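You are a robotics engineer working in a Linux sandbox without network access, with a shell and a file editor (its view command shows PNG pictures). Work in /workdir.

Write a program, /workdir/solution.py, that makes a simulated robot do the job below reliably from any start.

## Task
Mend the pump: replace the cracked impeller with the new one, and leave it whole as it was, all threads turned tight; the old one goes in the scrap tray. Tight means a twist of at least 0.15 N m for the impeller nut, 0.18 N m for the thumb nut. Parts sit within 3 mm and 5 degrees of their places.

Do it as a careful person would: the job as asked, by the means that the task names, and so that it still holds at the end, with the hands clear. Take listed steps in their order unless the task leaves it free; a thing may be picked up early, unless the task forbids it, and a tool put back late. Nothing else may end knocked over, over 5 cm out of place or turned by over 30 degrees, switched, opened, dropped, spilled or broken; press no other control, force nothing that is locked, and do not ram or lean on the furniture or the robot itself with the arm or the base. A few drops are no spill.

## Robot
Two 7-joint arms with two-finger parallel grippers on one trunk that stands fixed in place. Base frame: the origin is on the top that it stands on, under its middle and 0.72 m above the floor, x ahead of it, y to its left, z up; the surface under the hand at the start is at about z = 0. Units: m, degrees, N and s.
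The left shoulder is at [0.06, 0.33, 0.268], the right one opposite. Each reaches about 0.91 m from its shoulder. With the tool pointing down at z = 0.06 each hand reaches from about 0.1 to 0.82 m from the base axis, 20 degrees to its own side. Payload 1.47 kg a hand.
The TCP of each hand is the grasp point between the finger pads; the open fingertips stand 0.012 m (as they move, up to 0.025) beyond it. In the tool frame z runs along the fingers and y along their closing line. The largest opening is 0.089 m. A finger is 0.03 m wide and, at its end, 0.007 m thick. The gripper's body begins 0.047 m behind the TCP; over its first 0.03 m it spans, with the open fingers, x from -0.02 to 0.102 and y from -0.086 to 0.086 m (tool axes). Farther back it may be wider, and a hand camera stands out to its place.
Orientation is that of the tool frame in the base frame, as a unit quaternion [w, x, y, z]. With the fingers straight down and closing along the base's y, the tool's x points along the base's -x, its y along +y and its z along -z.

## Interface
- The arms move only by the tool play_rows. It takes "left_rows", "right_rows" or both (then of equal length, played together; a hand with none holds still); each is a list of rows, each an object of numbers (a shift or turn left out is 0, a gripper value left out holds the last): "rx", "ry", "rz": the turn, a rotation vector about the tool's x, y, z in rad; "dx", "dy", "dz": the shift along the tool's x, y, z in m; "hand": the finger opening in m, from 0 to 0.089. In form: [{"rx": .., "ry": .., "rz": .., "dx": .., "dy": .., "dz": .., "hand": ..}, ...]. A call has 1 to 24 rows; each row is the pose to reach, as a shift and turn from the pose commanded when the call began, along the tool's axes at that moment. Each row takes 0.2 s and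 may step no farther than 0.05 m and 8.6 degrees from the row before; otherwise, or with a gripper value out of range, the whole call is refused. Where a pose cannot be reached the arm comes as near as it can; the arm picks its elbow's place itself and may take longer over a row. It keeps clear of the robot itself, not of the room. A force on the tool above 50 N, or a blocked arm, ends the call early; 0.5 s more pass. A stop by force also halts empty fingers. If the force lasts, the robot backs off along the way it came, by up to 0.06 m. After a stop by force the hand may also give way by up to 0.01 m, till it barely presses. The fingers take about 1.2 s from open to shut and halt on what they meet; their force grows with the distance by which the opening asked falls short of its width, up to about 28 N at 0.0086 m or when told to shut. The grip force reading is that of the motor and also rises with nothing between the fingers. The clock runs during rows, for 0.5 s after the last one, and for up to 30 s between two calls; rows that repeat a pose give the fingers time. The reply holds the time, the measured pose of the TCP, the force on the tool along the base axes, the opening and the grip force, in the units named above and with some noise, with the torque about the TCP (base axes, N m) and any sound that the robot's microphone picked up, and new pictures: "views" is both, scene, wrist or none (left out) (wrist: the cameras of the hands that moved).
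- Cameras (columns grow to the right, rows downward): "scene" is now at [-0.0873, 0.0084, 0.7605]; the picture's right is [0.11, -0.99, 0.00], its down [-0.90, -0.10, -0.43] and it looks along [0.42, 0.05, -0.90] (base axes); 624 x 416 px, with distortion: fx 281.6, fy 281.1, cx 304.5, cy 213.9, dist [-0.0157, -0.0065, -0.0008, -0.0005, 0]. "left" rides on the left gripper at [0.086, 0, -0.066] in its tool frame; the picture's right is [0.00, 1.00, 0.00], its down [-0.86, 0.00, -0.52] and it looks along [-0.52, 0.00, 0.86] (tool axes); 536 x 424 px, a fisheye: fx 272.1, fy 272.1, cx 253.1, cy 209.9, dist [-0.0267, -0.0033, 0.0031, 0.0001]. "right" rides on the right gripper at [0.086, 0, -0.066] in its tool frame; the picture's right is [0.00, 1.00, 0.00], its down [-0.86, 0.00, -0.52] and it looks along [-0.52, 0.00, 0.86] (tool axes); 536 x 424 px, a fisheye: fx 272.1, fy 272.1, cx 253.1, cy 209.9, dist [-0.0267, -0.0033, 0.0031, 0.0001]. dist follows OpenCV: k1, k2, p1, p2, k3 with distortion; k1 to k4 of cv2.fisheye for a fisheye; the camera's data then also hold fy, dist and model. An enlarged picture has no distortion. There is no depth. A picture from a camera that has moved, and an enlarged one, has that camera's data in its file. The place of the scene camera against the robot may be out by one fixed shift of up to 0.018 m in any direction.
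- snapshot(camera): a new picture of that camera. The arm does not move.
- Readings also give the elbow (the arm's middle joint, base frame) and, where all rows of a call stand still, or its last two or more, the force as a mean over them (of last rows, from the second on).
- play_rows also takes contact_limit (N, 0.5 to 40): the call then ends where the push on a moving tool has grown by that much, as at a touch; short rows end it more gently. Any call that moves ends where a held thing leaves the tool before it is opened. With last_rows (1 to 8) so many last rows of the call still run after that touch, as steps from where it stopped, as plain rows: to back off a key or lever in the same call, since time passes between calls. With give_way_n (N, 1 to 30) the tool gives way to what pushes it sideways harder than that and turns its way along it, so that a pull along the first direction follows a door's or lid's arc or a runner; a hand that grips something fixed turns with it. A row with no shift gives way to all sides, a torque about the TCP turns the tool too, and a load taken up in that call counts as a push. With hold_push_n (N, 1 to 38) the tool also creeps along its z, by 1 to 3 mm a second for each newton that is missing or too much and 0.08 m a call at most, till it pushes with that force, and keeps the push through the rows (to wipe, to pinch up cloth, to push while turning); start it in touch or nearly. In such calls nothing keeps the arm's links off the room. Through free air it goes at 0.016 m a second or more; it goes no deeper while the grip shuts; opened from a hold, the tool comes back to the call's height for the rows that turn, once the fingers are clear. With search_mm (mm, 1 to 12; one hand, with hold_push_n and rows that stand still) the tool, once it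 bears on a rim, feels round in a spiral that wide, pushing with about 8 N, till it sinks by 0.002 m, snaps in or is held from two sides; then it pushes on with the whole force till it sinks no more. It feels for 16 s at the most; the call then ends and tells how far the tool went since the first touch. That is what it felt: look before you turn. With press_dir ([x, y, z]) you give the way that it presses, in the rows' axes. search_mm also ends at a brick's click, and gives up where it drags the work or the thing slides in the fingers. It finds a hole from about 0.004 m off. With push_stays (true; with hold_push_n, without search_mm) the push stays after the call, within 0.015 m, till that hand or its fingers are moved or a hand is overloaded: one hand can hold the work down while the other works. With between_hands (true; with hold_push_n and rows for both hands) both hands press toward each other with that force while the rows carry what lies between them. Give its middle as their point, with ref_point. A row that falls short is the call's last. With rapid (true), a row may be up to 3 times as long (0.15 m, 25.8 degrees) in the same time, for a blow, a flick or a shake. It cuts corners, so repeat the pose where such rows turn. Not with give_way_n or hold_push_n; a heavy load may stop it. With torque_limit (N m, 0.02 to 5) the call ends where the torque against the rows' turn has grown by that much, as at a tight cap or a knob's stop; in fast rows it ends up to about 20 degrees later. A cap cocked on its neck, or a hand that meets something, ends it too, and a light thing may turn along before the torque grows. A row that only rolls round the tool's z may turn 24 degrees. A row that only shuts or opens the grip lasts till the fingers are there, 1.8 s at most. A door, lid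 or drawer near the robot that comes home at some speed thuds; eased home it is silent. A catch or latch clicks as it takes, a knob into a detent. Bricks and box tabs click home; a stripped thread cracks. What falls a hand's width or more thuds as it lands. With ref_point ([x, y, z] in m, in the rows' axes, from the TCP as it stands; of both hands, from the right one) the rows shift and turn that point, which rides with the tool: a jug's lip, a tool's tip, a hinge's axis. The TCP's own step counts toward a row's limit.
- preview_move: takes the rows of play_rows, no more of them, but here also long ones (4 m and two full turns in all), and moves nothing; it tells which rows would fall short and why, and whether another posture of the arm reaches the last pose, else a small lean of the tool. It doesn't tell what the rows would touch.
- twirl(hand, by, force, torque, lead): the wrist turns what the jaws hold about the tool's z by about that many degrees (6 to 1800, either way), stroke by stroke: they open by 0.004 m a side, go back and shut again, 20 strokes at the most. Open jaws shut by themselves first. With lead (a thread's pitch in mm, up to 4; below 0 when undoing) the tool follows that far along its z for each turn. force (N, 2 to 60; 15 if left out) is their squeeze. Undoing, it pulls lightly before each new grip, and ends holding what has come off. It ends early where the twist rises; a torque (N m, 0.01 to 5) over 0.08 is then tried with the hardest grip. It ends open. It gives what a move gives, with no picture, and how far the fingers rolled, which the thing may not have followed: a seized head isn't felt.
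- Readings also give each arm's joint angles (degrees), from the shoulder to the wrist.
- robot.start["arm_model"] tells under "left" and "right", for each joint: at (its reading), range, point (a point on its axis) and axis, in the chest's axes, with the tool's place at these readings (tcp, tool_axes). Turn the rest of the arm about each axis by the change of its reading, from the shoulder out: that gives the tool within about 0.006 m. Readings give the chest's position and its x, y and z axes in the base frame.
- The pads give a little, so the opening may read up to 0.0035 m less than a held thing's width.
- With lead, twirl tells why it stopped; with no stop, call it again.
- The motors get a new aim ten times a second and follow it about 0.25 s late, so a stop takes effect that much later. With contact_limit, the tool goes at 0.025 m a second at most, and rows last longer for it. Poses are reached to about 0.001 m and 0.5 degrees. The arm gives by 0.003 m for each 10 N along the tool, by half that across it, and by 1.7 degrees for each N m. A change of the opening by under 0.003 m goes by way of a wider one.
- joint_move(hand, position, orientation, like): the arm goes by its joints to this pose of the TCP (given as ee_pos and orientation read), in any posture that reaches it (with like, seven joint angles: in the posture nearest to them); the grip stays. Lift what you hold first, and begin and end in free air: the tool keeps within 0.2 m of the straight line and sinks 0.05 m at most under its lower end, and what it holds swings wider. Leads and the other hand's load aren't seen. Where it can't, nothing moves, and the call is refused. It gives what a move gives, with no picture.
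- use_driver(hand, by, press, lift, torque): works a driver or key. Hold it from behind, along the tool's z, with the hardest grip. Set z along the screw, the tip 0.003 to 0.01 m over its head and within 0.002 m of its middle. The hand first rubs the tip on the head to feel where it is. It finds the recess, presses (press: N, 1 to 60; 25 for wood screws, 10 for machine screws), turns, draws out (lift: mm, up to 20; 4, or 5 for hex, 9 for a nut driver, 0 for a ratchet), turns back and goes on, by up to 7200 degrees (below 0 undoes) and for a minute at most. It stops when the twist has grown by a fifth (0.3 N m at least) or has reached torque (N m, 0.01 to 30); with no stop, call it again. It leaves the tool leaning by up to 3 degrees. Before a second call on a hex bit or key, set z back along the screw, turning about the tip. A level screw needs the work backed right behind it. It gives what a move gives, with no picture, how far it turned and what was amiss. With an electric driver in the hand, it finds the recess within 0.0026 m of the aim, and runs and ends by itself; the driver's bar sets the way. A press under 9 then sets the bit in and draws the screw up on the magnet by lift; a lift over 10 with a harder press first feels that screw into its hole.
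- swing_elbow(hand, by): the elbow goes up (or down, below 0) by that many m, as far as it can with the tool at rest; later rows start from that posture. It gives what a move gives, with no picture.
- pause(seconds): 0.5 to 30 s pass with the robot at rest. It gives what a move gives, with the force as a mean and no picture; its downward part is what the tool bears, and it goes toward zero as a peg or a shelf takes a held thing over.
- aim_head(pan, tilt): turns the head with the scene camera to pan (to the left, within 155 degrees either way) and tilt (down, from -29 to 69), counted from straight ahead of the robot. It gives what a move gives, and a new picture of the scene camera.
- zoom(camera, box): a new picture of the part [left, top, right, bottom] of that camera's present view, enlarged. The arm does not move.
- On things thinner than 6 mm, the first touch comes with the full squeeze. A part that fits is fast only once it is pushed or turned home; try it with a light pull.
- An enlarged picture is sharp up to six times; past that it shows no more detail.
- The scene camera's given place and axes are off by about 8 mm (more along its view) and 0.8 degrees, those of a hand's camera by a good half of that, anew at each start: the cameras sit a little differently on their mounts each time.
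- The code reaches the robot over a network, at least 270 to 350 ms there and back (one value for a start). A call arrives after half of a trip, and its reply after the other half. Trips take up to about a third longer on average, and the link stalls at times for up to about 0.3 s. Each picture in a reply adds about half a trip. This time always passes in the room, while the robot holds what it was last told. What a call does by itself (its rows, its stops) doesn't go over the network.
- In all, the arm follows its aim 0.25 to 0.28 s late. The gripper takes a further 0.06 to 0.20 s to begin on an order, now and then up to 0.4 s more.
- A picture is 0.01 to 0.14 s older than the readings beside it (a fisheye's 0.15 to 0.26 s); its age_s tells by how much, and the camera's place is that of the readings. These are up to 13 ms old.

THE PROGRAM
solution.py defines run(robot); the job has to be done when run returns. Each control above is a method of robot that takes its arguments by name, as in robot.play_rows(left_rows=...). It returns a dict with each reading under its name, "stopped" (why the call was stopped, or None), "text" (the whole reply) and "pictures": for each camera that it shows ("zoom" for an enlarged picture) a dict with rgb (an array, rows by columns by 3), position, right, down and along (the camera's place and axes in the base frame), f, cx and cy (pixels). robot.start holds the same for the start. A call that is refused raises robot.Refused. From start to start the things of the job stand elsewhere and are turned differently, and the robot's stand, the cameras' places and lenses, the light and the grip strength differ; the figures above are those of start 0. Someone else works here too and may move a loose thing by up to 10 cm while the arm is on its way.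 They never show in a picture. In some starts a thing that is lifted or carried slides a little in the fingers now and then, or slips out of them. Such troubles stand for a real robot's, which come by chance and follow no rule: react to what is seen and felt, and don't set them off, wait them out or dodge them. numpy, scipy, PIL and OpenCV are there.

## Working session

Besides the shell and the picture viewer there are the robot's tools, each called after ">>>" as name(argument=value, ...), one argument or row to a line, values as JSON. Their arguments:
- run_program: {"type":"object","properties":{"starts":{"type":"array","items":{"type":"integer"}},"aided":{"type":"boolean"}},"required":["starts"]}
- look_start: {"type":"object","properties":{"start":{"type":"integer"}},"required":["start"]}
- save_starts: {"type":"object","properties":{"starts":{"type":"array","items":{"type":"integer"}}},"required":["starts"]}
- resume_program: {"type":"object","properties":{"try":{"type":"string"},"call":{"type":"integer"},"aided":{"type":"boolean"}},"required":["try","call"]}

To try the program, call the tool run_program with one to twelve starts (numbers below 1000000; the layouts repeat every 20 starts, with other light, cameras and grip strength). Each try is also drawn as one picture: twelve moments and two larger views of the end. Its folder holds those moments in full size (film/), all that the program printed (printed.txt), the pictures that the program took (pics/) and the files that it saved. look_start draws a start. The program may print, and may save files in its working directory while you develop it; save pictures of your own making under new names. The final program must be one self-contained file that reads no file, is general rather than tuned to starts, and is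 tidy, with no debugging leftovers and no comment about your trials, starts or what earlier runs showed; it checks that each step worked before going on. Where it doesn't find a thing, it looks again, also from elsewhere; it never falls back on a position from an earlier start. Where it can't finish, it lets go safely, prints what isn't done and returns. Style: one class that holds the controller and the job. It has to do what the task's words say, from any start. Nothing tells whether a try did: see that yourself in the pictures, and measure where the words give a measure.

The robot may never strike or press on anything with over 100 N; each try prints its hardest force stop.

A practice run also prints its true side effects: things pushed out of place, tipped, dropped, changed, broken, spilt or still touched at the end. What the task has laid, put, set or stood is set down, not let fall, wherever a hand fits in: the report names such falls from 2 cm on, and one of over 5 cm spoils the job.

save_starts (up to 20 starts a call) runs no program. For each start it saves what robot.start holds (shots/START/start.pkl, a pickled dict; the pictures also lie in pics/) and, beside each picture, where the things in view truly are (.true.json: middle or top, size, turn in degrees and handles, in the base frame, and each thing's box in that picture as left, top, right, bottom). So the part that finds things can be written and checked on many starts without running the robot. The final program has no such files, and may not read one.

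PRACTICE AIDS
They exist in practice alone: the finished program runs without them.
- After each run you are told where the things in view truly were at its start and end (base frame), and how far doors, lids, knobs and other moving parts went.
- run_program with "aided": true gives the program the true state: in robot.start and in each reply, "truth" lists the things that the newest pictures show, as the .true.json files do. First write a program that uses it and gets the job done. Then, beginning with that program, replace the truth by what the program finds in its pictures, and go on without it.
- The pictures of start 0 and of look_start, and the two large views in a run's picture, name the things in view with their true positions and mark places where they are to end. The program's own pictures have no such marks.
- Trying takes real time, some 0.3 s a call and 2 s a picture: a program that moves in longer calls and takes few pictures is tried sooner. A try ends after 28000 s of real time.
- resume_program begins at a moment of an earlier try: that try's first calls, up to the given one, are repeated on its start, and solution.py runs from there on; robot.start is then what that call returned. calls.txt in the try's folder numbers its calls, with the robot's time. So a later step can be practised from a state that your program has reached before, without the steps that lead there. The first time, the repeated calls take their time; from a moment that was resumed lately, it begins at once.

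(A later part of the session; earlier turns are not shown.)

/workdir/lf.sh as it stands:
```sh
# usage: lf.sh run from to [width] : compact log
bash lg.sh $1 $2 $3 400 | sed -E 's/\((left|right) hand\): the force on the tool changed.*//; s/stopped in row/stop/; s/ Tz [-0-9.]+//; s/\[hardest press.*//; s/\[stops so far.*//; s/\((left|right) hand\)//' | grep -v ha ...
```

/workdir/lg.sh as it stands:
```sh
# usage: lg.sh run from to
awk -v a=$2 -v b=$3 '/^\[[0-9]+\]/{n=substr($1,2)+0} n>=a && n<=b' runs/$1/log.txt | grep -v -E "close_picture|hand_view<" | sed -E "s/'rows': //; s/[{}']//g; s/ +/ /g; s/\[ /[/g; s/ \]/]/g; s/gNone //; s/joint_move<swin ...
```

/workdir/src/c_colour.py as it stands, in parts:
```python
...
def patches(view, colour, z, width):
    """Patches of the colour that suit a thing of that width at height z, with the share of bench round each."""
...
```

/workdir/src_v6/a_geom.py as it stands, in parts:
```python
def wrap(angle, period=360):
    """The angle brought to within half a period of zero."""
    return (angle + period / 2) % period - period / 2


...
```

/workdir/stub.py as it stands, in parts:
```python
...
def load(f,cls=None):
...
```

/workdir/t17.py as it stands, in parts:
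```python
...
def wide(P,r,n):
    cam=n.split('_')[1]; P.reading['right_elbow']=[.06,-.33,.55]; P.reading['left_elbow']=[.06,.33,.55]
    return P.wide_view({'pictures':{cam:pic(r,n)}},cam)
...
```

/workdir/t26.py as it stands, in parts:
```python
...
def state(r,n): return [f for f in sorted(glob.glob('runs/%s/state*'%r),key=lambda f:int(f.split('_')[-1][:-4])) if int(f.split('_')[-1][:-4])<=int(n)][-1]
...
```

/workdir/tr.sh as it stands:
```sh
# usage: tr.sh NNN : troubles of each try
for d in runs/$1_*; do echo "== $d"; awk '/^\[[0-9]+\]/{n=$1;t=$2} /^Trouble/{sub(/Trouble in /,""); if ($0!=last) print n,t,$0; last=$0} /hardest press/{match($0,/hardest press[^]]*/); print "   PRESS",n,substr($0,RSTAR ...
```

>>> run_program(
  starts=[200,201,203,206,208,210,211,213,214,215,216,218],
)

```text
start 200: the program ran to its end; ended at 930 s after 399 calls; force stops 0; side effects: none; picture: runs/022_start200/film.png
truly, at the start (base frame, m): new impeller middle [0.121, -0.054, 0.015], turned 145.0 degrees; impeller guard middle [0.17, 0.113, 0.117], turned -135.0 degrees; impeller nut middle [0.17, 0.113, 0.12], turned -135.0 degrees; thumb nut middle [0.214, 0.158, 0.149], turned -135.0 degrees; thumb nut middle [0.125, 0.069, 0.149], turned -135.0 degrees; cracked impeller middle [0.168, 0.111, 0.095], turned -135.0 degrees; pump scrap top [0.449, 0.371, 0.004], turned -135.0 degrees; leaflet middle [0.497, 0.053, 0.133], turned -139.0 degrees; scrap tray middle [0.449, 0.371, 0.015], turned -135.0 degrees
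truly, at the end (base frame, m): new impeller middle [0.168, 0.111, 0.095], turned -136.0 degrees; impeller guard middle [0.169, 0.112, 0.116], turned -135.0 degrees; impeller nut middle [0.17, 0.113, 0.12], turned 83.0 degrees; thumb nut middle [0.214, 0.158, 0.149], turned 86.0 degrees; thumb nut middle [0.125, 0.069, 0.149], turned 96.0 degrees; cracked impeller middle [0.446, 0.367, 0.019], turned -175.0 degrees; pump scrap top [0.449, 0.371, 0.004], turned -135.0 degrees
The pump is mended. troubles 2

start 201: the program ran to its end; ended at 863 s after 343 calls; force stops 0; side effects: none; picture: runs/022_start201/film.png
truly, at the start (base frame, m): new impeller middle [0.204, -0.136, 0.015], turned -175.0 degrees; impeller guard middle [0.17, 0.113, 0.117], turned -135.0 degrees; impeller nut middle [0.17, 0.113, 0.12], turned -135.0 degrees; thumb nut middle [0.214, 0.158, 0.149], turned -135.0 degrees; thumb nut middle [0.125, 0.069, 0.149], turned -135.0 degrees; cracked impeller middle [0.168, 0.111, 0.095], turned -135.0 degrees; pump scrap top [0.449, 0.371, 0.004], turned -135.0 degrees; leaflet middle [0.559, 0.14, 0.133], turned -145.0 degrees; scrap tray middle [0.449, 0.371, 0.015], turned -135.0 degrees
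truly, at the end (base frame, m): new impeller middle [0.168, 0.111, 0.095], turned -134.0 degrees; impeller guard middle [0.17, 0.112, 0.116], turned -135.0 degrees; impeller nut middle [0.17, 0.113, 0.12], turned -116.0 degrees; thumb nut middle [0.214, 0.158, 0.149], turned 89.0 degrees; thumb nut middle [0.125, 0.069, 0.149], turned 88.0 degrees; cracked impeller middle [0.456, 0.374, 0.019], turned 6.0 degrees; pump scrap top [0.449, 0.371, 0.004], turned -135.0 degrees
The pump is mended. troubles 0

start 203: the program ran to its end; ended at 984 s after 431 calls; force stops 0; side effects: none; picture: runs/022_start203/film.png
truly, at the start (base frame, m): new impeller middle [0.245, -0.116, 0.015], turned -5.0 degrees; impeller guard middle [0.276, 0.148, 0.117], turned -135.0 degrees; impeller nut middle [0.276, 0.148, 0.12], turned -135.0 degrees; thumb nut middle [0.32, 0.193, 0.149], turned -135.0 degrees; thumb nut middle [0.231, 0.104, 0.149], turned -135.0 degrees; cracked impeller middle [0.274, 0.147, 0.095], turned -135.0 degrees; pump scrap top [0.555, 0.407, 0.004], turned -135.0 degrees; leaflet middle [0.64, 0.053, 0.133], turned -118.0 degrees; scrap tray middle [0.555, 0.407, 0.015], turned -135.0 degrees
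truly, at the end (base frame, m): new impeller middle [0.278, 0.148, 0.095], turned -15.0 degrees; impeller guard middle [0.276, 0.15, 0.116], turned -135.0 degrees; impeller nut middle [0.276, 0.148, 0.12], turned 93.0 degrees; thumb nut middle [0.32, 0.193, 0.149], turned 177.0 degrees; thumb nut middle [0.231, 0.104, 0.149], turned 90.0 degrees; cracked impeller middle [0.553, 0.406, 0.019], turned -171.0 degrees; pump scrap top [0.555, 0.407, 0.004], turned -135.0 degrees
The pump is mended. troubles 1

start 206: the program ran to its end; ended at 984 s after 420 calls; force stops 0; side effects: none; picture: runs/022_start206/film.png
truly, at the start (base frame, m): new impeller middle [0.069, 0.087, 0.015], turned -98.0 degrees; impeller guard middle [0.24, 0.113, 0.117], turned -135.0 degrees; impeller nut middle [0.24, 0.113, 0.12], turned -135.0 degrees; thumb nut middle [0.285, 0.158, 0.149], turned -135.0 degrees; thumb nut middle [0.196, 0.069, 0.149], turned -135.0 degrees; cracked impeller middle [0.239, 0.111, 0.095], turned -135.0 degrees; pump scrap top [0.52, 0.371, 0.004], turned -135.0 degrees; scrap tray middle [0.52, 0.371, 0.015], turned -135.0 degrees; leaflet middle [0.674, 0.162, 0.133], turned -128.0 degrees
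truly, at the end (base frame, m): new impeller middle [0.239, 0.112, 0.095], turned -135.0 degrees; impeller guard middle [0.241, 0.113, 0.116], turned -135.0 degrees; impeller nut middle [0.24, 0.113, 0.12], turned 90.0 degrees; thumb nut middle [0.285, 0.158, 0.149], turned 74.0 degrees; thumb nut middle [0.196, 0.069, 0.149], turned -72.0 degrees; cracked impeller middle [0.528, 0.374, 0.019], turned 5.0 degrees; pump scrap top [0.52, 0.371, 0.004], turned -135.0 degrees
The pump is mended. troubles 1

start 208: the program ran to its end; ended at 855 s after 348 calls; force stops 0; side effects: none; picture: runs/022_start208/film.png
truly, at the start (base frame, m): new impeller middle [0.174, -0.038, 0.015], turned 56.0 degrees; impeller guard middle [0.205, 0.148, 0.117], turned -135.0 degrees; impeller nut middle [0.205, 0.148, 0.12], turned -135.0 degrees; thumb nut middle [0.25, 0.193, 0.149], turned -135.0 degrees; thumb nut middle [0.161, 0.104, 0.149], turned -135.0 degrees; cracked impeller middle [0.203, 0.147, 0.095], turned -135.0 degrees; pump scrap top [0.484, 0.407, 0.004], turned -135.0 degrees; leaflet middle [0.553, 0.152, 0.133], turned -135.0 degrees; scrap tray middle [0.484, 0.407, 0.015], turned -135.0 degrees
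truly, at the end (base frame, m): new impeller middle [0.208, 0.148, 0.095], turned -15.0 degrees; impeller guard middle [0.204, 0.149, 0.116], turned -135.0 degrees; impeller nut middle [0.205, 0.148, 0.12], turned 102.0 degrees; thumb nut middle [0.25, 0.193, 0.149], turned -100.0 degrees; thumb nut middle [0.161, 0.104, 0.149], turned -168.0 degrees; cracked impeller middle [0.496, 0.41, 0.019], turned 10.0 degrees; pump scrap top [0.484, 0.407, 0.004], turned -135.0 degrees
The pump is mended. troubles 0

start 210: the program ran to its end; ended at 1029 s after 437 calls; force stops 0; side effects: none; picture: runs/022_start210/film.png
truly, at the start (base frame, m): new impeller middle [0.214, -0.057, 0.015], turned -42.0 degrees; impeller guard middle [0.24, 0.2, 0.117], turned -90.0 degrees; impeller nut middle [0.24, 0.2, 0.12], turned -90.0 degrees; thumb nut middle [0.24, 0.263, 0.149], turned -90.0 degrees; thumb nut middle [0.24, 0.137, 0.149], turned -90.0 degrees; cracked impeller middle [0.24, 0.197, 0.095], turned -90.0 degrees; pump scrap top [0.255, 0.58, 0.004], turned -90.0 degrees; leaflet middle [0.502, 0.398, 0.133], turned -78.0 degrees; scrap tray middle [0.255, 0.58, 0.015], turned -90.0 degrees
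truly, at the end (base frame, m): new impeller middle [0.24, 0.197, 0.095], turned -92.0 degrees; impeller guard middle [0.24, 0.201, 0.116], turned 90.0 degrees; impeller nut middle [0.24, 0.2, 0.12], turned 150.0 degrees; thumb nut middle [0.24, 0.263, 0.149], turned 117.0 degrees; thumb nut middle [0.24, 0.137, 0.149], turned -140.0 degrees; cracked impeller middle [0.255, 0.579, 0.019], turned 76.0 degrees; pump scrap top [0.255, 0.58, 0.004], turned -90.0 degrees
The pump is mended. troubles 3

start 211: the program ran to its end; ended at 906 s after 381 calls; force stops 0; side effects: none; picture: runs/022_start211/film.png
truly, at the start (base frame, m): new impeller middle [0.211, -0.122, 0.015], turned 101.0 degrees; impeller guard middle [0.24, 0.113, 0.117], turned -135.0 degrees; impeller nut middle [0.24, 0.113, 0.12], turned -135.0 degrees; thumb nut middle [0.285, 0.158, 0.149], turned -135.0 degrees; thumb nut middle [0.196, 0.069, 0.149], turned -135.0 degrees; cracked impeller middle [0.239, 0.111, 0.095], turned -135.0 degrees; pump scrap top [0.52, 0.371, 0.004], turned -135.0 degrees; leaflet middle [0.604, 0.15, 0.133], turned -142.0 degrees
truly, at the end (base frame, m): new impeller middle [0.24, 0.116, 0.095], turned 105.0 degrees; impeller guard middle [0.242, 0.113, 0.116], turned -135.0 degrees; impeller nut middle [0.24, 0.113, 0.12], turned 91.0 degrees; thumb nut middle [0.285, 0.158, 0.149], turned 20.0 degrees; thumb nut middle [0.196, 0.069, 0.149], turned 96.0 degrees; cracked impeller middle [0.536, 0.372, 0.019], turned 5.0 degrees; pump scrap top [0.52, 0.371, 0.004], turned -135.0 degrees
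The pump is mended. troubles 2

start 213: the program ran to its end; ended at 878 s after 370 calls; force stops 0; side effects: none; picture: runs/022_start213/film.png
truly, at the start (base frame, m): new impeller middle [0.177, -0.036, 0.015], turned -21.0 degrees; impeller guard middle [0.19, 0.15, 0.117], turned -90.0 degrees; impeller nut middle [0.19, 0.15, 0.12], turned -90.0 degrees; thumb nut middle [0.19, 0.213, 0.149], turned -90.0 degrees; thumb nut middle [0.19, 0.087, 0.149], turned -90.0 degrees; cracked impeller middle [0.19, 0.147, 0.095], turned -90.0 degrees; pump scrap top [0.205, 0.53, 0.004], turned -90.0 degrees; leaflet middle [0.471, 0.455, 0.133], turned -75.0 degrees; scrap tray middle [0.205, 0.53, 0.015], turned -90.0 degrees
truly, at the end (base frame, m): new impeller middle [0.192, 0.151, 0.095], turned 30.0 degrees; impeller guard middle [0.189, 0.15, 0.116], turned -90.0 degrees; impeller nut middle [0.19, 0.15, 0.12], turned -157.0 degrees; thumb nut middle [0.19, 0.213, 0.149], turned 77.0 degrees; thumb nut middle [0.19, 0.087, 0.149], turned -136.0 degrees; cracked impeller middle [0.208, 0.531, 0.019], turned 54.0 degrees; pump scrap top [0.205, 0.53, 0.004], turned -90.0 degrees
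The pump is mended. troubles 0

start 214: the program ran to its end; ended at 1012 s after 427 calls; force stops 0; side effects: none; picture: runs/022_start214/film.png
truly, at the start (base frame, m): new impeller middle [0.023, -0.112, 0.015], turned -54.0 degrees; impeller guard middle [0.17, 0.042, 0.117], turned -135.0 degrees; impeller nut middle [0.17, 0.042, 0.12], turned -135.0 degrees; thumb nut middle [0.214, 0.087, 0.149], turned -135.0 degrees; thumb nut middle [0.125, -0.002, 0.149], turned -135.0 degrees; cracked impeller middle [0.168, 0.041, 0.095], turned -135.0 degrees; pump scrap top [0.449, 0.301, 0.004], turned -135.0 degrees
truly, at the end (base frame, m): new impeller middle [0.169, 0.045, 0.095], turned 103.0 degrees; impeller guard middle [0.17, 0.043, 0.116], turned -135.0 degrees; impeller nut middle [0.17, 0.042, 0.12], turned 171.0 degrees; thumb nut middle [0.214, 0.087, 0.149], turned -166.0 degrees; thumb nut middle [0.125, -0.002, 0.149], turned -51.0 degrees; cracked impeller middle [0.459, 0.302, 0.019], turned -4.0 degrees; pump scrap top [0.449, 0.301, 0.004], turned -135.0 degrees
The pump is mended. troubles 1

start 215: the program ran to its end; ended at 987 s after 407 calls; force stops 0; side effects: none; picture: runs/022_start215/film.png
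truly, at the start (base frame, m): new impeller middle [0.121, -0.04, 0.015], turned 117.0 degrees; impeller guard middle [0.219, -0.205, 0.117], turned 135.0 degrees; impeller nut middle [0.219, -0.205, 0.12], turned 135.0 degrees; thumb nut middle [0.264, -0.25, 0.149], turned 135.0 degrees; thumb nut middle [0.175, -0.161, 0.149], turned 135.0 degrees; cracked impeller middle [0.217, -0.203, 0.095], turned 135.0 degrees; pump scrap top [0.477, -0.484, 0.004], turned 135.0 degrees; leaflet middle [0.223, -0.627, 0.133], turned 131.0 degrees; scrap tray middle [0.477, -0.484, 0.015], turned 135.0 degrees
truly, at the end (base frame, m): new impeller middle [0.222, -0.204, 0.095], turned 16.0 degrees; impeller guard middle [0.219, -0.205, 0.116], turned 135.0 degrees; impeller nut middle [0.219, -0.205, 0.12], turned 84.0 degrees; thumb nut middle [0.264, -0.25, 0.149], turned 39.0 degrees; thumb nut middle [0.175, -0.161, 0.149], turned -6.0 degrees; cracked impeller middle [0.479, -0.479, 0.019], turned 18.0 degrees; pump scrap top [0.477, -0.484, 0.004], turned 135.0 degrees
The pump is mended. troubles 1

start 216: the program ran to its end; ended at 852 s after 348 calls; force stops 0; side effects: none; picture: runs/022_start216/film.png
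truly, at the start (base frame, m): new impeller middle [0.27, 0.284, 0.015], turned 9.0 degrees; impeller guard middle [0.17, 0.113, 0.117], turned -135.0 degrees; impeller nut middle [0.17, 0.113, 0.12], turned -135.0 degrees; thumb nut middle [0.214, 0.158, 0.149], turned -135.0 degrees; thumb nut middle [0.125, 0.069, 0.149], turned -135.0 degrees; cracked impeller middle [0.168, 0.111, 0.095], turned -135.0 degrees; pump scrap top [0.449, 0.371, 0.004], turned -135.0 degrees; leaflet middle [0.488, 0.09, 0.133], turned -148.0 degrees
truly, at the end (base frame, m): new impeller middle [0.172, 0.112, 0.095], turned -16.0 degrees; impeller guard middle [0.171, 0.113, 0.116], turned 45.0 degrees; impeller nut middle [0.17, 0.113, 0.12], turned 96.0 degrees; thumb nut middle [0.214, 0.158, 0.149], turned 109.0 degrees; thumb nut middle [0.125, 0.069, 0.149], turned 69.0 degrees; cracked impeller middle [0.456, 0.375, 0.019], turned 6.0 degrees; pump scrap top [0.449, 0.371, 0.004], turned -135.0 degrees
The pump is mended. troubles 0

start 218: the program ran to its end; ended at 683 s after 324 calls; force stops 0; side effects: none; picture: runs/022_start218/film.png
truly, at the start (base frame, m): new impeller middle [0.105, -0.037, 0.015], turned -141.0 degrees; impeller guard middle [0.17, 0.113, 0.117], turned -135.0 degrees; impeller nut middle [0.17, 0.113, 0.12], turned -135.0 degrees; thumb nut middle [0.214, 0.158, 0.149], turned -135.0 degrees; thumb nut middle [0.125, 0.069, 0.149], turned -135.0 degrees; cracked impeller middle [0.168, 0.111, 0.095], turned -135.0 degrees; pump scrap top [0.449, 0.371, 0.004], turned -135.0 degrees; leaflet middle [0.518, 0.034, 0.133], turned -140.0 degrees; scrap tray middle [0.449, 0.371, 0.015], turned -135.0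 degrees
truly, at the end (base frame, m): new impeller middle [0.105, -0.037, 0.015], turned -141.0 degrees; impeller guard middle [0.321, 0.071, 0.044], turned -138.0 degrees; impeller nut middle [0.22, -0.11, 0.011], turned -36.0 degrees; thumb nut middle [0.339, 0.17, 0.01], turned -70.0 degrees; thumb nut middle [0.22, -0.029, 0.01], turned 176.0 degrees; cracked impeller middle [0.419, 0.374, 0.019], turned -174.0 degrees; pump scrap top [0.451, 0.372, 0.004], turned -134.0 degrees
Not done: put the cracked impeller in the scrap tray; fit th troubles 12
```

```bash
cd /workdir; bash tr.sh 022 | grep -v PRESS; grep -c "leant on" runs/022_*/log.txt | grep -v ":0"; grep -n "STEP put" runs/022_start218/log.txt
```

```text
== runs/022_start200
[205] 468 'put the cracked impeller in the scrap tray': the scrap tray is not found
[207] 473 'put the cracked impeller in the scrap tray': the cracked impeller did not come down on a free surface
== runs/022_start201
== runs/022_start203
[316] 733 'fit the far thumb nut': the far thumb nut is no longer between the fingers
== runs/022_start206
[271] 638 'fit the near thumb nut': the fingers did not close on the near thumb nut
== runs/022_start208
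== runs/022_start210
[128] 302 'take off the guard': the guard is no longer between the fingers
[234] 540 'put the cracked impeller in the scrap tray': the scrap tray is not found
[236] 545 'put the cracked impeller in the scrap tray': the cracked impeller did not come down on a free surface
== runs/022_start211
[208] 480 'fit the new impeller': the new impeller is not seen in its place on the pump
== runs/022_start213
== runs/022_start214
[75] 169 'take off the near thumb nut': the near thumb nut is no longer between the fingers
== runs/022_start215
[203] 482 'put the cracked impeller in the scrap tray': the fingers did not close on the cracked impeller
== runs/022_start216
== runs/022_start218
[190] 455 'put the cracked impeller in the scrap tray': the cracked impeller is not seen in the tray
[214] 496 'put the cracked impeller in the scrap tray': the scrap tray is not found
[249] 562 'put the cracked impeller in the scrap tray': the fingers met something on their way to the cracked impeller
209:STEP put the cracked impeller in the scrap tray call 171
```

View /workdir/runs/022_start218/film.png

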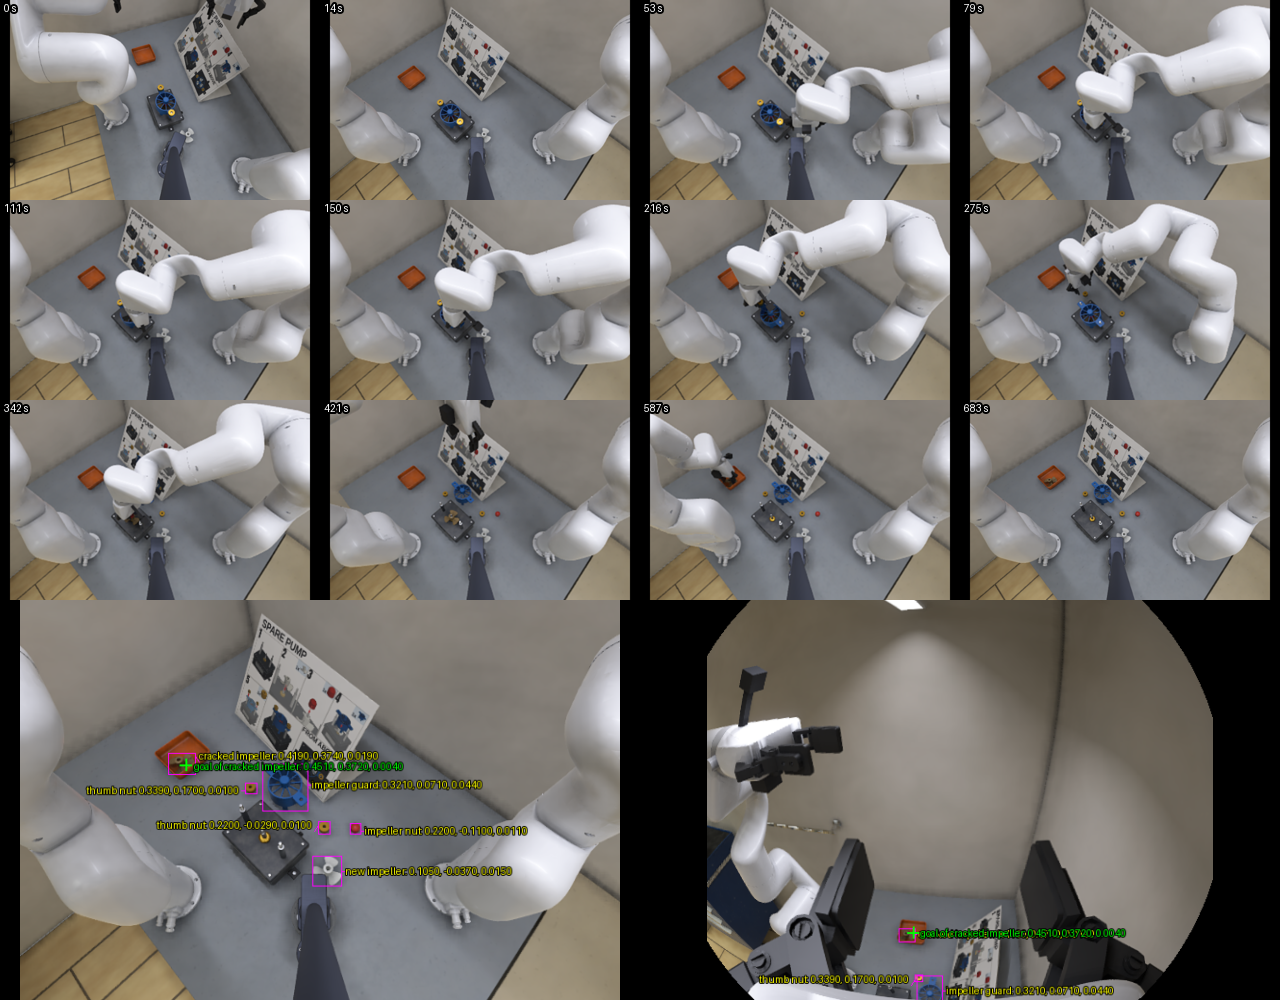

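```bash
cd /workdir && bash lf.sh 022_start218 171 190 130 | grep -v FIT; bash lf.sh 022_start200 180 208 130| grep -v FIT; python3 t26.py 022_start218:171:6:6 022_start200:170:6:6 022_start210:195:6:3 | cut -c1-150
```

```text
Done: see how the shaft is turned
STEP put the cracked impeller in the scrap tray call 171
[172] 415 JM<travel r [304.1 -39.1 420.4] yaw 50 F [-0.6,-0.2,0.1] gap 69.5 q [51 -16 0 102 0 94 0] 
[173] 418 joint_raise_arms<use r [239.7 -116.1 985.3] yaw -2 F [0.5,1.0,-0.4] gap 69.5 q [47 1 4 7 -1 81 0] 
[174] 421 JM<use l [304.6 39.1 420.1] yaw -50 F [0.4,0.2,-0.1] gap 88.8 q [50 -16 0 102 0 94 0] 
[175] 424 JM<travel l [450.2 372.8 169.5] yaw 6 F [-0.3,0.1,0.2] gap 88.8 q [-5 -10 0 138 0 52 0] 
[177] 427 JM<travel l [168.9 112.7 220.1] yaw -135 F [-0.6,-0.3,0.1] gap 88.8 q [62 -47 0 156 0 71 -72] 
[178] 429 grasp<take_off 2 g0.049 [0. 0. 0. -0.] l [170.1 112.9 220.1] yaw -135 F [-0.1,0.9,1.2] gap 49.0 
[179] 434 lift<lower CL: 5,20 [0. 0. 96. -0.] l [169.9 113.5 124.] yaw -135 F [0.6,0.2,0.4] gap 49.0 
[180] 436 shut_on<grasp 1 g0 [0. 0. 0. -0.] l [169.9 113.4 124.2] yaw -135 F [-0.1,0.1,-0.2] gap 22.0 
[181] 438 lift<draw_out CL: 14,6 [0. 0. -30. -0.] l [168.5 113.7 153.7] yaw -135 F [-0.7,0.8,-0.6] gap 22.0 
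[182] 439 lift<back_off 4 [0. 0. -70. -0.] l [169. 113. 223.] yaw -135 F [0.1,-0.1,-1.2] gap 22.0 
[183] 442 JM<travel l [411. 366.2 170.] yaw 6 F [-0.8,-0.3,-0.3] gap 22.0 q [-5 -18 0 145 0 52 0] 
[185] 444 set_down<scrap 2 [37.6 0.4 0. -0.] l [448.7 368.8 169.9] yaw 6 F [-0.3,-0.8,0.1] gap 22.0 
[186] 450 lift<lower CL: 4,22 [0. 0. 151. -0.] l [448.2 368.4 48.2] yaw 6 F [0.0,0.2,0.2] gap 22.0 stop 19 
[187] 452 lift<set_down 4 g0.039999999999999994 [0. 0. -60. -0.] l [447.3 369.6 107.1] yaw 6 F [-0.7,0.2,0.1] gap 39.7 
[189] 455 lift<scrap 3 [0. 0. -50. -0.] l [449. 369.6 157.7] yaw 6 F [-0.1,-1.1,-0.6] gap 39.7 
Trouble in put the cracked impeller in the scrap tray: the cracked impeller is not seen in the tray

[181] 426 JM<travel l [168.6 113. 219.8] yaw -136 F [-0.6,0.0,0.7] gap 89.2 q [63 -47 0 156 0 71 -72] 
[182] 428 grasp<take_off 1 g0.049 [0. 0. 0. -0.] l [169.1 113. 220.] yaw -135 F [-0.6,-0.6,-0.2] gap 48.7 
[183] 432 lift<lower CL: 5,20 [0. 0. 96. -0.] l [169.4 112.8 123.8] yaw -135 F [0.1,0.3,0.3] gap 48.7 
[184] 434 shut_on<grasp 1 g0 [0. 0. 0. -0.] l [169.4 112.6 124.] yaw -135 F [0.7,0.9,0.0] gap 22.2 
[185] 436 lift<draw_out CL: 14,6 [0. 0. -30. -0.] l [169.1 113.5 154.1] yaw -135 F [0.7,0.2,0.9] gap 22.2 
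[186] 438 lift<back_off 4 [0. 0. -70. -0.] l [170.2 114. 222.5] yaw -135 F [0.5,0.7,0.0] gap 22.2 
[187] 441 JM<travel l [413.7 364.8 170.3] yaw 6 F [0.6,-0.2,-0.2] gap 22.2 q [-5 -17 0 145 0 52 0] 
[190] 446 JM<travel l [428. 381.7 173.3] yaw 145 F [-0.3,0.8,0.6] gap 22.2 q [-11 -15 3 142 1 52 136] 
[192] 449 JM<travel l [454.6 391.2 173.3] yaw 76 F [0.4,0.4,-1.0] gap 21.8 q [-5 -9 -3 136 0 52 67] 
[194] 452 JM<travel l [476.9 376. 140.6] yaw 7 F [0.6,-0.9,-1.0] gap 21.8 q [0 -2 -6 135 0 47 0] 
[196] 455 JM<travel l [463. 347.7 137.4] yaw -64 F [-1.2,-0.1,-0.1] gap 21.8 q [3 -5 -6 138 0 46 -65] 
[198] 458 JM<travel l [432.6 350.6 135.7] yaw -134 F [0.3,0.5,0.1] gap 21.8 q [0 -10 -3 145 0 45 -137] 
[200] 461 JM<travel l [413.4 364.9 420.4] yaw -115 F [-0.9,0.3,0.7] gap 21.8 q [-5 -20 0 105 0 95 -120] 
[202] 464 JM<travel l [413.4 364.5 420.2] yaw 6 F [-0.4,0.4,-0.4] gap 21.8 q [-6 -20 0 105 0 95 0] 
[204] 468 JM<travel l [413.2 364.4 419.7] yaw 125 F [0.1,0.2,0.1] gap 21.8 q [-8 -21 2 106 0 94 119] 
Trouble in put the cracked impeller in the scrap tray: the scrap tray is not found
[206] 472 JM<travel l [419.9 370.2 84.1] yaw 126 F [0.2,-0.2,0.1] gap 21.8 q [-9 -5 3 150 0 35 119] 
[207] 473 lift<lower CL: 4,14 [0. 0. 69. -0.] l [418.8 370. 72.2] yaw 126 F [0.2,0.2,2.5] gap 21.8 stop 4 
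Trouble in put the cracked impeller in the scrap tray: the cracked impeller did not come down on a free surface
[208] 475 lift<back_off 2 [0. 0. -30. -0.] l [419.7 368.7 102.1] yaw 126 F [0.3,0.2,-0.2] gap 21.8 

022_start218 176 213_left [([0.443, 0.369, 0.018], 0.87)]
022_start218 184 221_left [([0.447, 0.369, 0.018], 0.83)]
022_start218 190 228_left [([0.442, 0.369, 0.018], 0.86)]
022_start218 193 231_left [([0.443, 0.369, 0.018], 0.85)]
022_start218 201 240_left [([0.445, 0.37, 0.018], 0.89)]
022_start218 202 241_left [([0.445, 0.37, 0.018], 0.9)]
022_start200 180 217_left [([0.445, 0.368, 0.018], 0.82)]
022_start200 188 226_left [([0.449, 0.367, 0.018], 0.82)]
022_start200 189 227_left [([0.449, 0.367, 0.018], 0.83)]
022_start200 191 229_left [([0.454, 0.371, 0.018], 0.61)]
022_start200 193 232_left [([0.452, 0.367, 0.018], 0.58)]
022_start200 195 234_left [([0.455, 0.367, 0.018], 0.47)]
022_start210 210 250_left [([0.255, 0.577, 0.018], 0.97)]
022_start210 222 263_left [([0.257, 0.579, 0.018], 0.85)]
022_start210 223 264_left [([0.257, 0.579, 0.018], 0.85)]
```

View /workdir/pics/m.png

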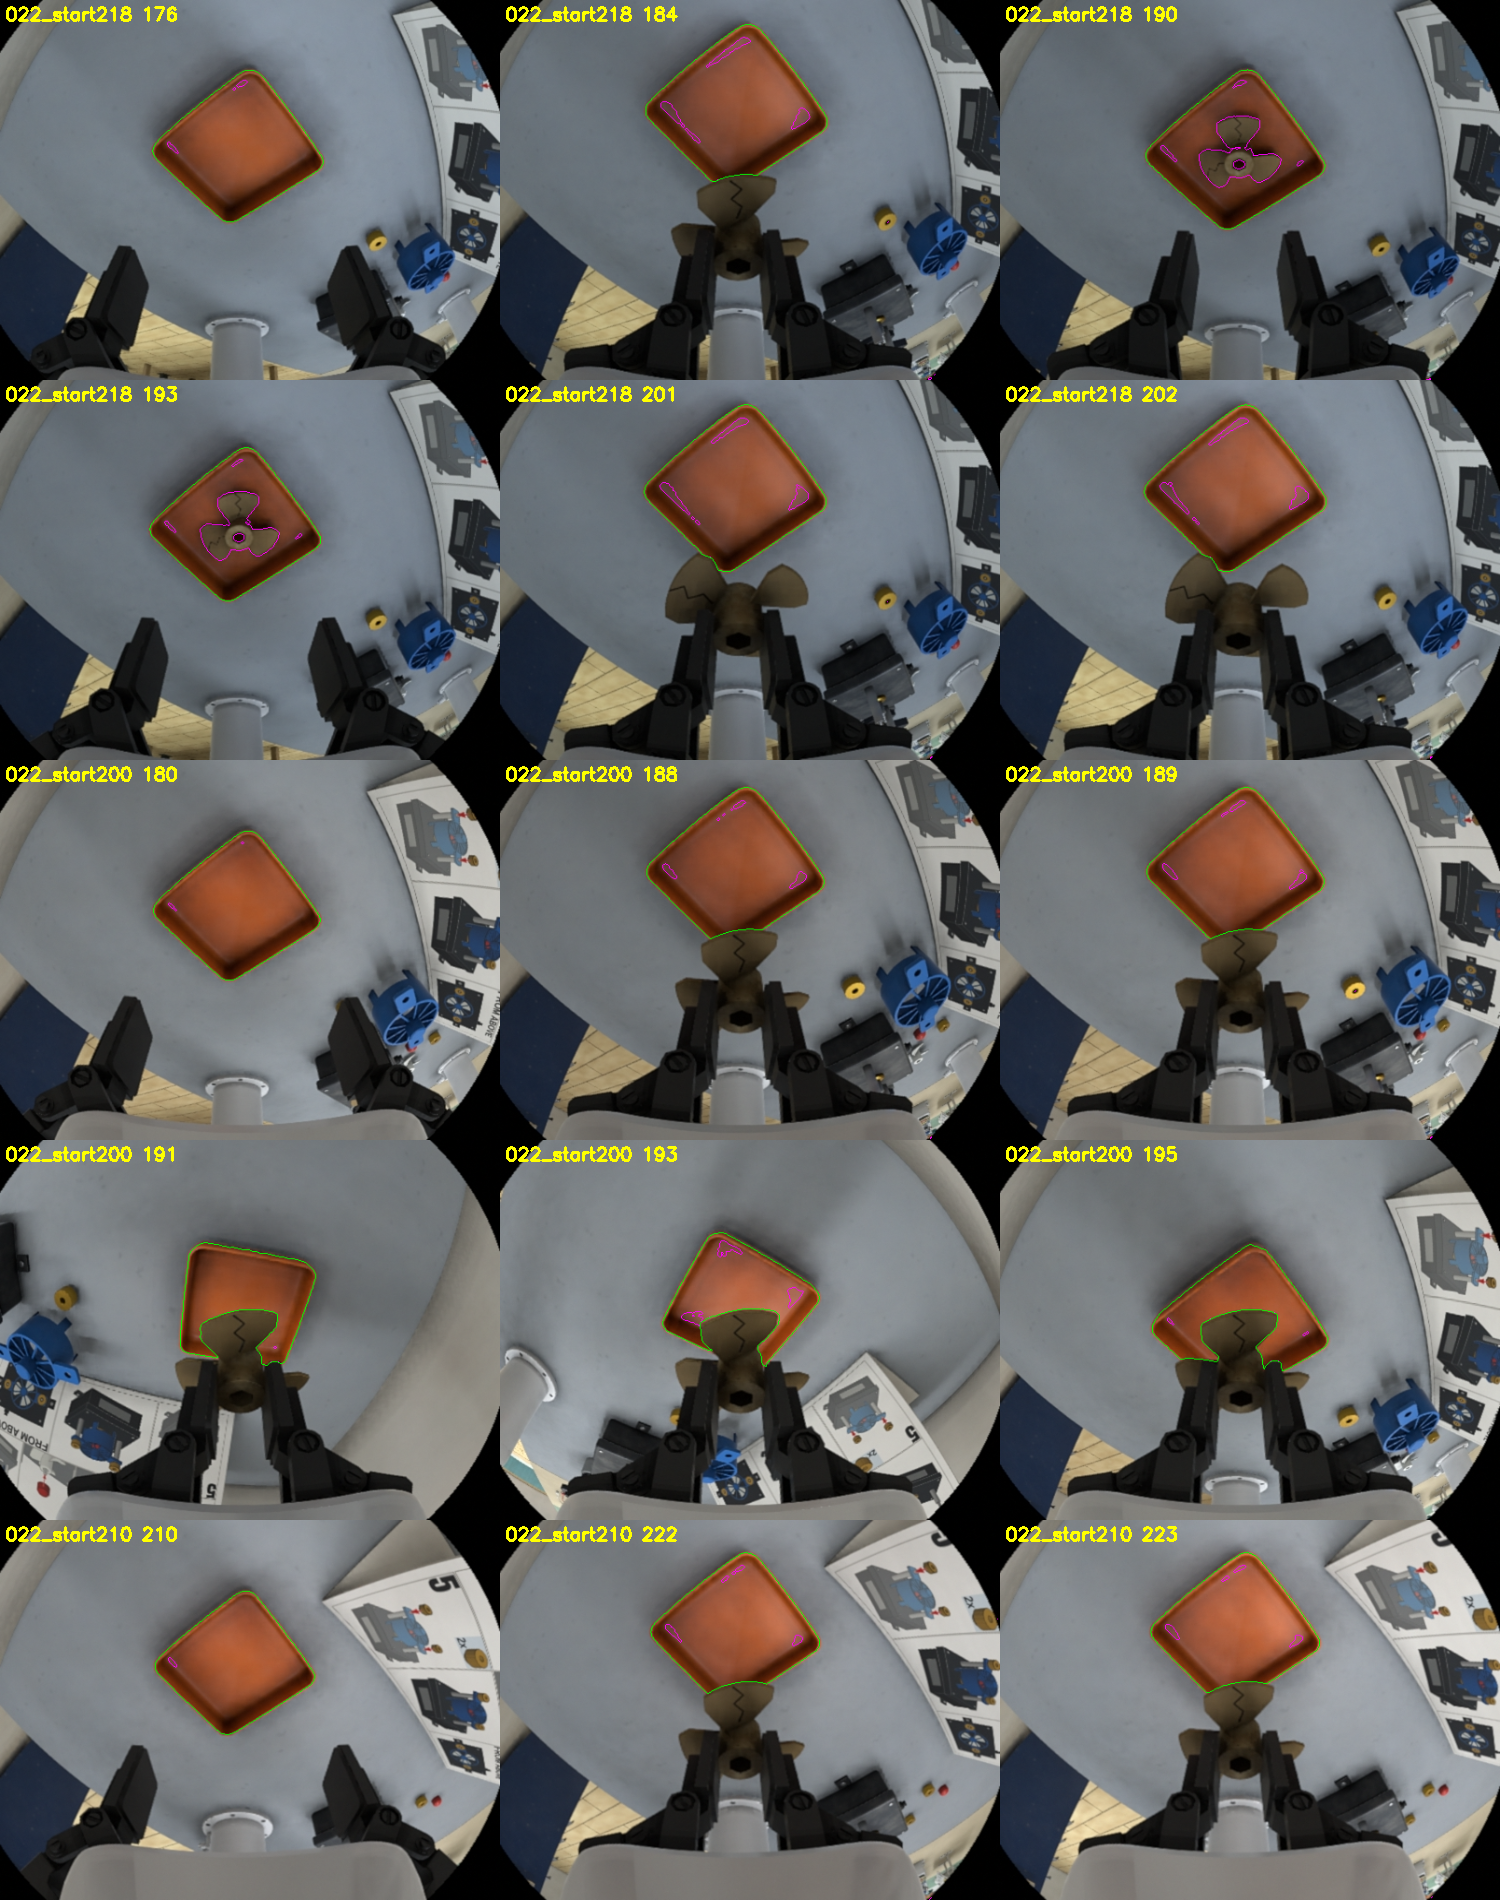

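```bash
cd /workdir && python3 -c "
from t26 import *
P=load(state('022_start218',171),S.PumpRepair); v=wide(P,'022_start218','228_left'); print([(p.pixel,p.place) for p in S.patches(v,'orange',.025,.135)])"; bash lf.sh 022_start211 196 222 150; bash lf.sh 022_start215 196 204 130; bash lf.sh 022_start206 266 272 130; grep LIE runs/022_start2{15,06}/log.txt
```

```text
[(array([460.222, 422.556]), array([-3.401, -3.541,  0.025])), (array([252.88 , 169.252]), array([0.445, 0.369, 0.025]))]
[196] 460 lift<back_off 2 [0. 0. -20. -0.] r [212.4 -126.9 63.3] yaw 41 F [-0.3,-0.6,-0.5] gap 22.0 
[197] 462 JM<travel r [211.9 -124.8 153.9] yaw 41 F [-0.1,-0.4,0.1] gap 22.0 q [51 -40 2 163 1 56 11] 
[198] 464 JM<travel r [241.6 113. 223.8] yaw 45 F [-0.9,-0.1,0.1] gap 22.0 q [67 1 0 115 0 62 23] 
 TRUE in hand []
 FIT 23 impeller at [242.5 112.9 180.8] d [0.9 -0.1 1.] [-9.2 0.9 -0.1] q 0.52
[200] 466 line_up<slide_on 3 [-0.4 0. 42. -6.1] r [240.8 111.6 181.6] yaw 39 F [0.7,-0.5,-0.3] gap 22.0 
[201] 471 lift<lower CL: 8,16 [0. 0. 63. -0.] r [239.6 112.3 122.9] yaw 39 F [-1.7,0.0,0.5] gap 22.0 stop 16 
[202] 473 lift<back_off 6 g0.045 [0. 0. -85. -0.] r [241.7 111.4 208.6] yaw 39 F [0.0,-0.2,0.0] gap 45.4 
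 FIT 24 impeller at [240.8 112.4 79.7] d [-0.2 -0. -0.3] [-21.5 -0.3 0.2] q 0.85
[204] 475 JM<travel r [241.1 111.8 207.9] yaw 64 F [-0.9,0.2,0.3] gap 45.4 q [65 2 2 117 0 60 3] 
 FIT 25 impeller at [240.8 112.4 80.] d [-0.3 -0. 0.] [-21.3 -0.2 0.3] q 0.88
[206] 478 JM<travel r [240.6 111.8 207.8] yaw 89 F [-0.3,-0.6,0.1] gap 45.4 q [63 2 3 117 0 59 -21] 
 FIT 26 impeller at [240.7 112.7 80.7] d [-0.3 0.2 0.7] [-21.3 -0.1 0.1] q 0.81
[208] 480 JM<travel r [240.6 111.8 207.7] yaw 64 F [0.2,-0.1,0.7] gap 45.4 q [63 2 4 117 0 59 4] 
Trouble in fit the new impeller: the new impeller is not seen in its place on the pump
[210] 483 JM<travel r [241.3 112.3 220.2] yaw 45 F [-0.2,-1.0,0.5] gap 70.1 q [63 2 4 115 0 62 23] 
[211] 485 grasp<take_off 2 g0.039 [0. 0. 0. 0.] r [241.4 112.3 220.] yaw 45 F [-0.1,0.2,0.5] gap 38.3 
[212] 490 lift<lower CL: 5,20 [0. 0. 97.1 -0.] r [242.1 112.7 122.8] yaw 45 F [0.5,-0.1,0.5] gap 38.3 
[213] 490 centre<shut_on 1 [-0.6 -0.3 0. -0.] r [240.8 113. 123.] yaw 45 F [0.0,-0.1,-0.7] gap 38.3 
[214] 492 shut_on<grasp 1 g0 [0. 0. 0. -0.] r [240.7 113.1 123.1] yaw 45 F [-1.4,0.5,0.7] gap 22.4 
[215] 494 lift<draw_out CL: 14,6 [0. 0. -30. -0.] r [239.2 112. 152.2] yaw 45 F [-0.2,1.0,0.0] gap 22.4 
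[216] 496 lift<back_off 4 [0. 0. -70. -0.] r [240. 110.8 223.] yaw 45 F [0.0,0.7,0.4] gap 22.4 
[217] 497 JM<travel r [241.4 111.8 224.2] yaw 45 F [-0.9,-0.4,-0.5] gap 22.4 q [62 1 5 115 0 62 23] 
 TRUE in hand []
 FIT 27 impeller at [241.1 112. 180.6] d [-0.3 0.2 0.4] [-8.4 0.6 0.1] q 0.56
[219] 499 line_up<slide_on 3 [0.2 0. 42. -6.8] r [240.2 112.9 180.1] yaw 38 F [0.2,0.1,-0.7] gap 22.4 
[220] 503 lift<lower CL: 8,16 [0. 0. 63. -0.] r [240.6 113.2 123.] yaw 38 F [-0.6,0.0,0.5] gap 22.4 stop 16 
[221] 506 lift<back_off 6 g0.045 [0. 0. -85. -0.] r [241.6 112.1 208.1] yaw 38 F [0.9,-1.0,0.8] gap 45.5 
 FIT 28 impeller at [240.6 112.2 80.1] d [-0.4 -0.3 0.1] [-21.6 -0.3 0.2] q 0.90

[196] 469 JM<use r [304.1 -39.5 420.] yaw 50 F [-0.9,-0.5,-0.1] gap 88.8 q [49 -16 0 102 0 94 0] 
[197] 471 JM<travel r [303.9 -38.8 420.] yaw 79 F [0.4,0.6,0.8] gap 88.8 q [48 -16 1 102 0 94 -29] 
[198] 473 JM<travel r [260.3 30.7 213.7] yaw 79 F [-0.6,0.2,-0.2] gap 88.8 q [58 -9 2 130 0 59 -18] 
[199] 474 JM<travel r [260.2 29.8 104.1] yaw 79 F [0.3,0.2,-0.3] gap 88.8 q [57 0 3 139 0 40 -18] 
 FIT 21 impeller at [256.3 20.7 -1.7] d [-4. -9.4 -1.7] [-100.8 -1.2 0.5] q 0.81
[201] 477 grasp<pick_up 2 g0.049 [-8.5 -2. 0. 0.3] r [256.2 21.9 103.9] yaw 79 F [-0.2,-0.4,0.0] gap 48.7 
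[202] 480 lift<lower CL: 5,12 [0. 0. 60. -0.] r [256.9 21.9 44.1] yaw 79 F [1.1,0.2,0.5] gap 48.7 
[203] 482 shut_on<grasp 1 g0 [0. 0. 0. -0.] r [256.8 21.8 44.1] yaw 79 F [0.6,-0.3,-0.5] gap 0.4 
Trouble in put the cracked impeller in the scrap tray: the fingers did not close on the cracked impeller
[204] 485 lift<back_off 3 g0.045 [0. 0. -30. -0.] r [256.6 21.2 73.9] yaw 79 F [0.1,0.5,-0.2] gap 45.1 

[266] 629 JM<travel r [178.6 -51.3 176.9] yaw -143 F [0.0,0.3,-0.1] gap 69.8 q [67 -30 0 153 0 56 -149] 
[267] 631 JM<travel r [179.5 -51.5 86.9] yaw -143 F [0.1,-0.4,0.3] gap 69.8 q [67 -17 0 161 0 36 -149] 
 FIT 31 thumb nut at [179.7 -50.7 -0.7] d [0.5 0.2 -0.7] [40.7 -0.9 1.1] q 0.91
[269] 633 grasp<pick_up 2 g0.043 [-0.3 -0.1 0. -0.] r [179.6 -51.3 87.2] yaw -143 F [-0.2,0.0,-0.4] gap 42.8 
[270] 637 lift<lower CL: 5,12 [0. 0. 60. -0.] r [179.5 -51. 26.8] yaw -143 F [0.4,-0.4,0.3] gap 42.8 
[271] 638 shut_on<grasp 1 g0 [0. 0. 0. -0.] r [179.5 -51.4 26.1] yaw -143 F [0.7,0.1,0.3] gap 0.0 
Trouble in fit the near thumb nut: the fingers did not close on the near thumb nut
[272] 641 lift<back_off 3 g0.045 [0. 0. -35. -0.] r [178.9 -51.1 62.7] yaw -143 F [0.1,0.6,-0.9] gap 44.7 

runs/022_start215/log.txt:   LIE 0 impeller 5 foot [331.1  13.8   0.1] lean 0 head 62 q 0.94 []
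runs/022_start206/log.txt:   LIE 0 thumb nut 4 foot [109.9  -6.8   0.1] lean 0 head 3 q 0.95 []
runs/022_start206/log.txt:   LIE 1 thumb nut 5 foot [138.7 -48.7   0. ] lean 0 head -51 q 0.95 []
```

```bash
cd /workdir && cat > t31.py <<'EOF'
import glob,pickle,numpy as np,solution as S
for shape,per in (('impeller',60),('guard',180)):
    R=[]
    for d in sorted(glob.glob('runs/01[679]_*')+glob.glob('runs/02[2-9]_*')):
        try: F=pickle.load(open(d+'/fits.pkl','rb'))
        except Exception: continue
        for a,b in zip(F,F[1:]):
            if a[1]==b[1]==shape and a[2][2]>.15 and abs(b[2][2]-.076)<.005 and b[6]>.4: R.append((S.wrap(a[5][3]-a[2][3]),S.wrap(b[5][3]-b[2][3],per),a[6]))
    print(shape,' '.join('%.1f/%.1f/%.0f'%(x,y,100*q) for x,y,q in R))
EOF
python3 t31.py
```

```text
impeller 0.6/-0.4/56 -2.1/1.2/63 -1.2/-8.3/64 0.7/0.6/59 -2.3/-0.2/69 1.4/-1.2/64 -0.1/0.0/56 -0.0/-0.7/64 2.2/-0.6/60 -0.7/0.2/49 -0.1/0.5/63 -2.0/-0.5/67 -1.2/0.3/56 -1.5/0.7/60 -0.2/0.3/59 3.7/0.8/61 -0.1/0.3/62 -0.8/0.3/63 8.6/-0.1/58 1.6/-2.3/65 1.6/0.4/60 -0.3/0.2/65 -0.1/-0.1/63 -0.2/-0.2/63 -0.9/0.8/57 0.3/0.3/62 -0.7/0.5/53 -0.5/0.1/61 -0.1/-0.1/59 -0.2/0.0/60 -0.7/0.8/61 0.6/-1.2/67 -0.7/0.7/60 -0.8/0.5/60 0.2/-0.1/60 -0.8/0.3/62 2.1/-1.5/60 6.1/-6.2/52 6.8/-6.3/56 -0.3/0.5/52 0.4/-0.6/62 1.7/-1.7/65 -1.0/0.9/59 0.8/-0.7/60
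guard 0.1/0.1/70 -0.3/0.3/67 0.3/-0.2/60 -0.1/-0.1/65 -0.1/-0.0/59 0.1/-0.2/67 -0.2/0.0/59 -0.2/0.1/59 -0.0/0.1/68 -0.2/-0.0/63 0.2/0.0/63 0.3/-0.0/67 0.0/0.0/69 0.0/0.1/65 0.3/0.0/67 -0.4/-0.0/66 -0.0/0.1/62 -0.1/0.0/67 0.2/-0.2/65 -0.2/0.1/62 -0.1/0.1/68 -0.2/0.0/66 0.2/0.1/65 0.4/-0.0/62 -0.1/0.1/58 -0.4/-0.0/63 -0.2/0.0/65 -0.2/-0.2/64 -0.4/0.3/65 0.3/-0.1/68 -0.2/0.4/64 0.1/-0.1/66 0.1/0.1/52 0.1/0.2/68 -0.0/-0.1/69 -0.1/-0.0/57 0.1/0.0/68 0.1/0.0/61 0.1/0.2/57 0.0/0.1/71 -0.4/0.3/65
```

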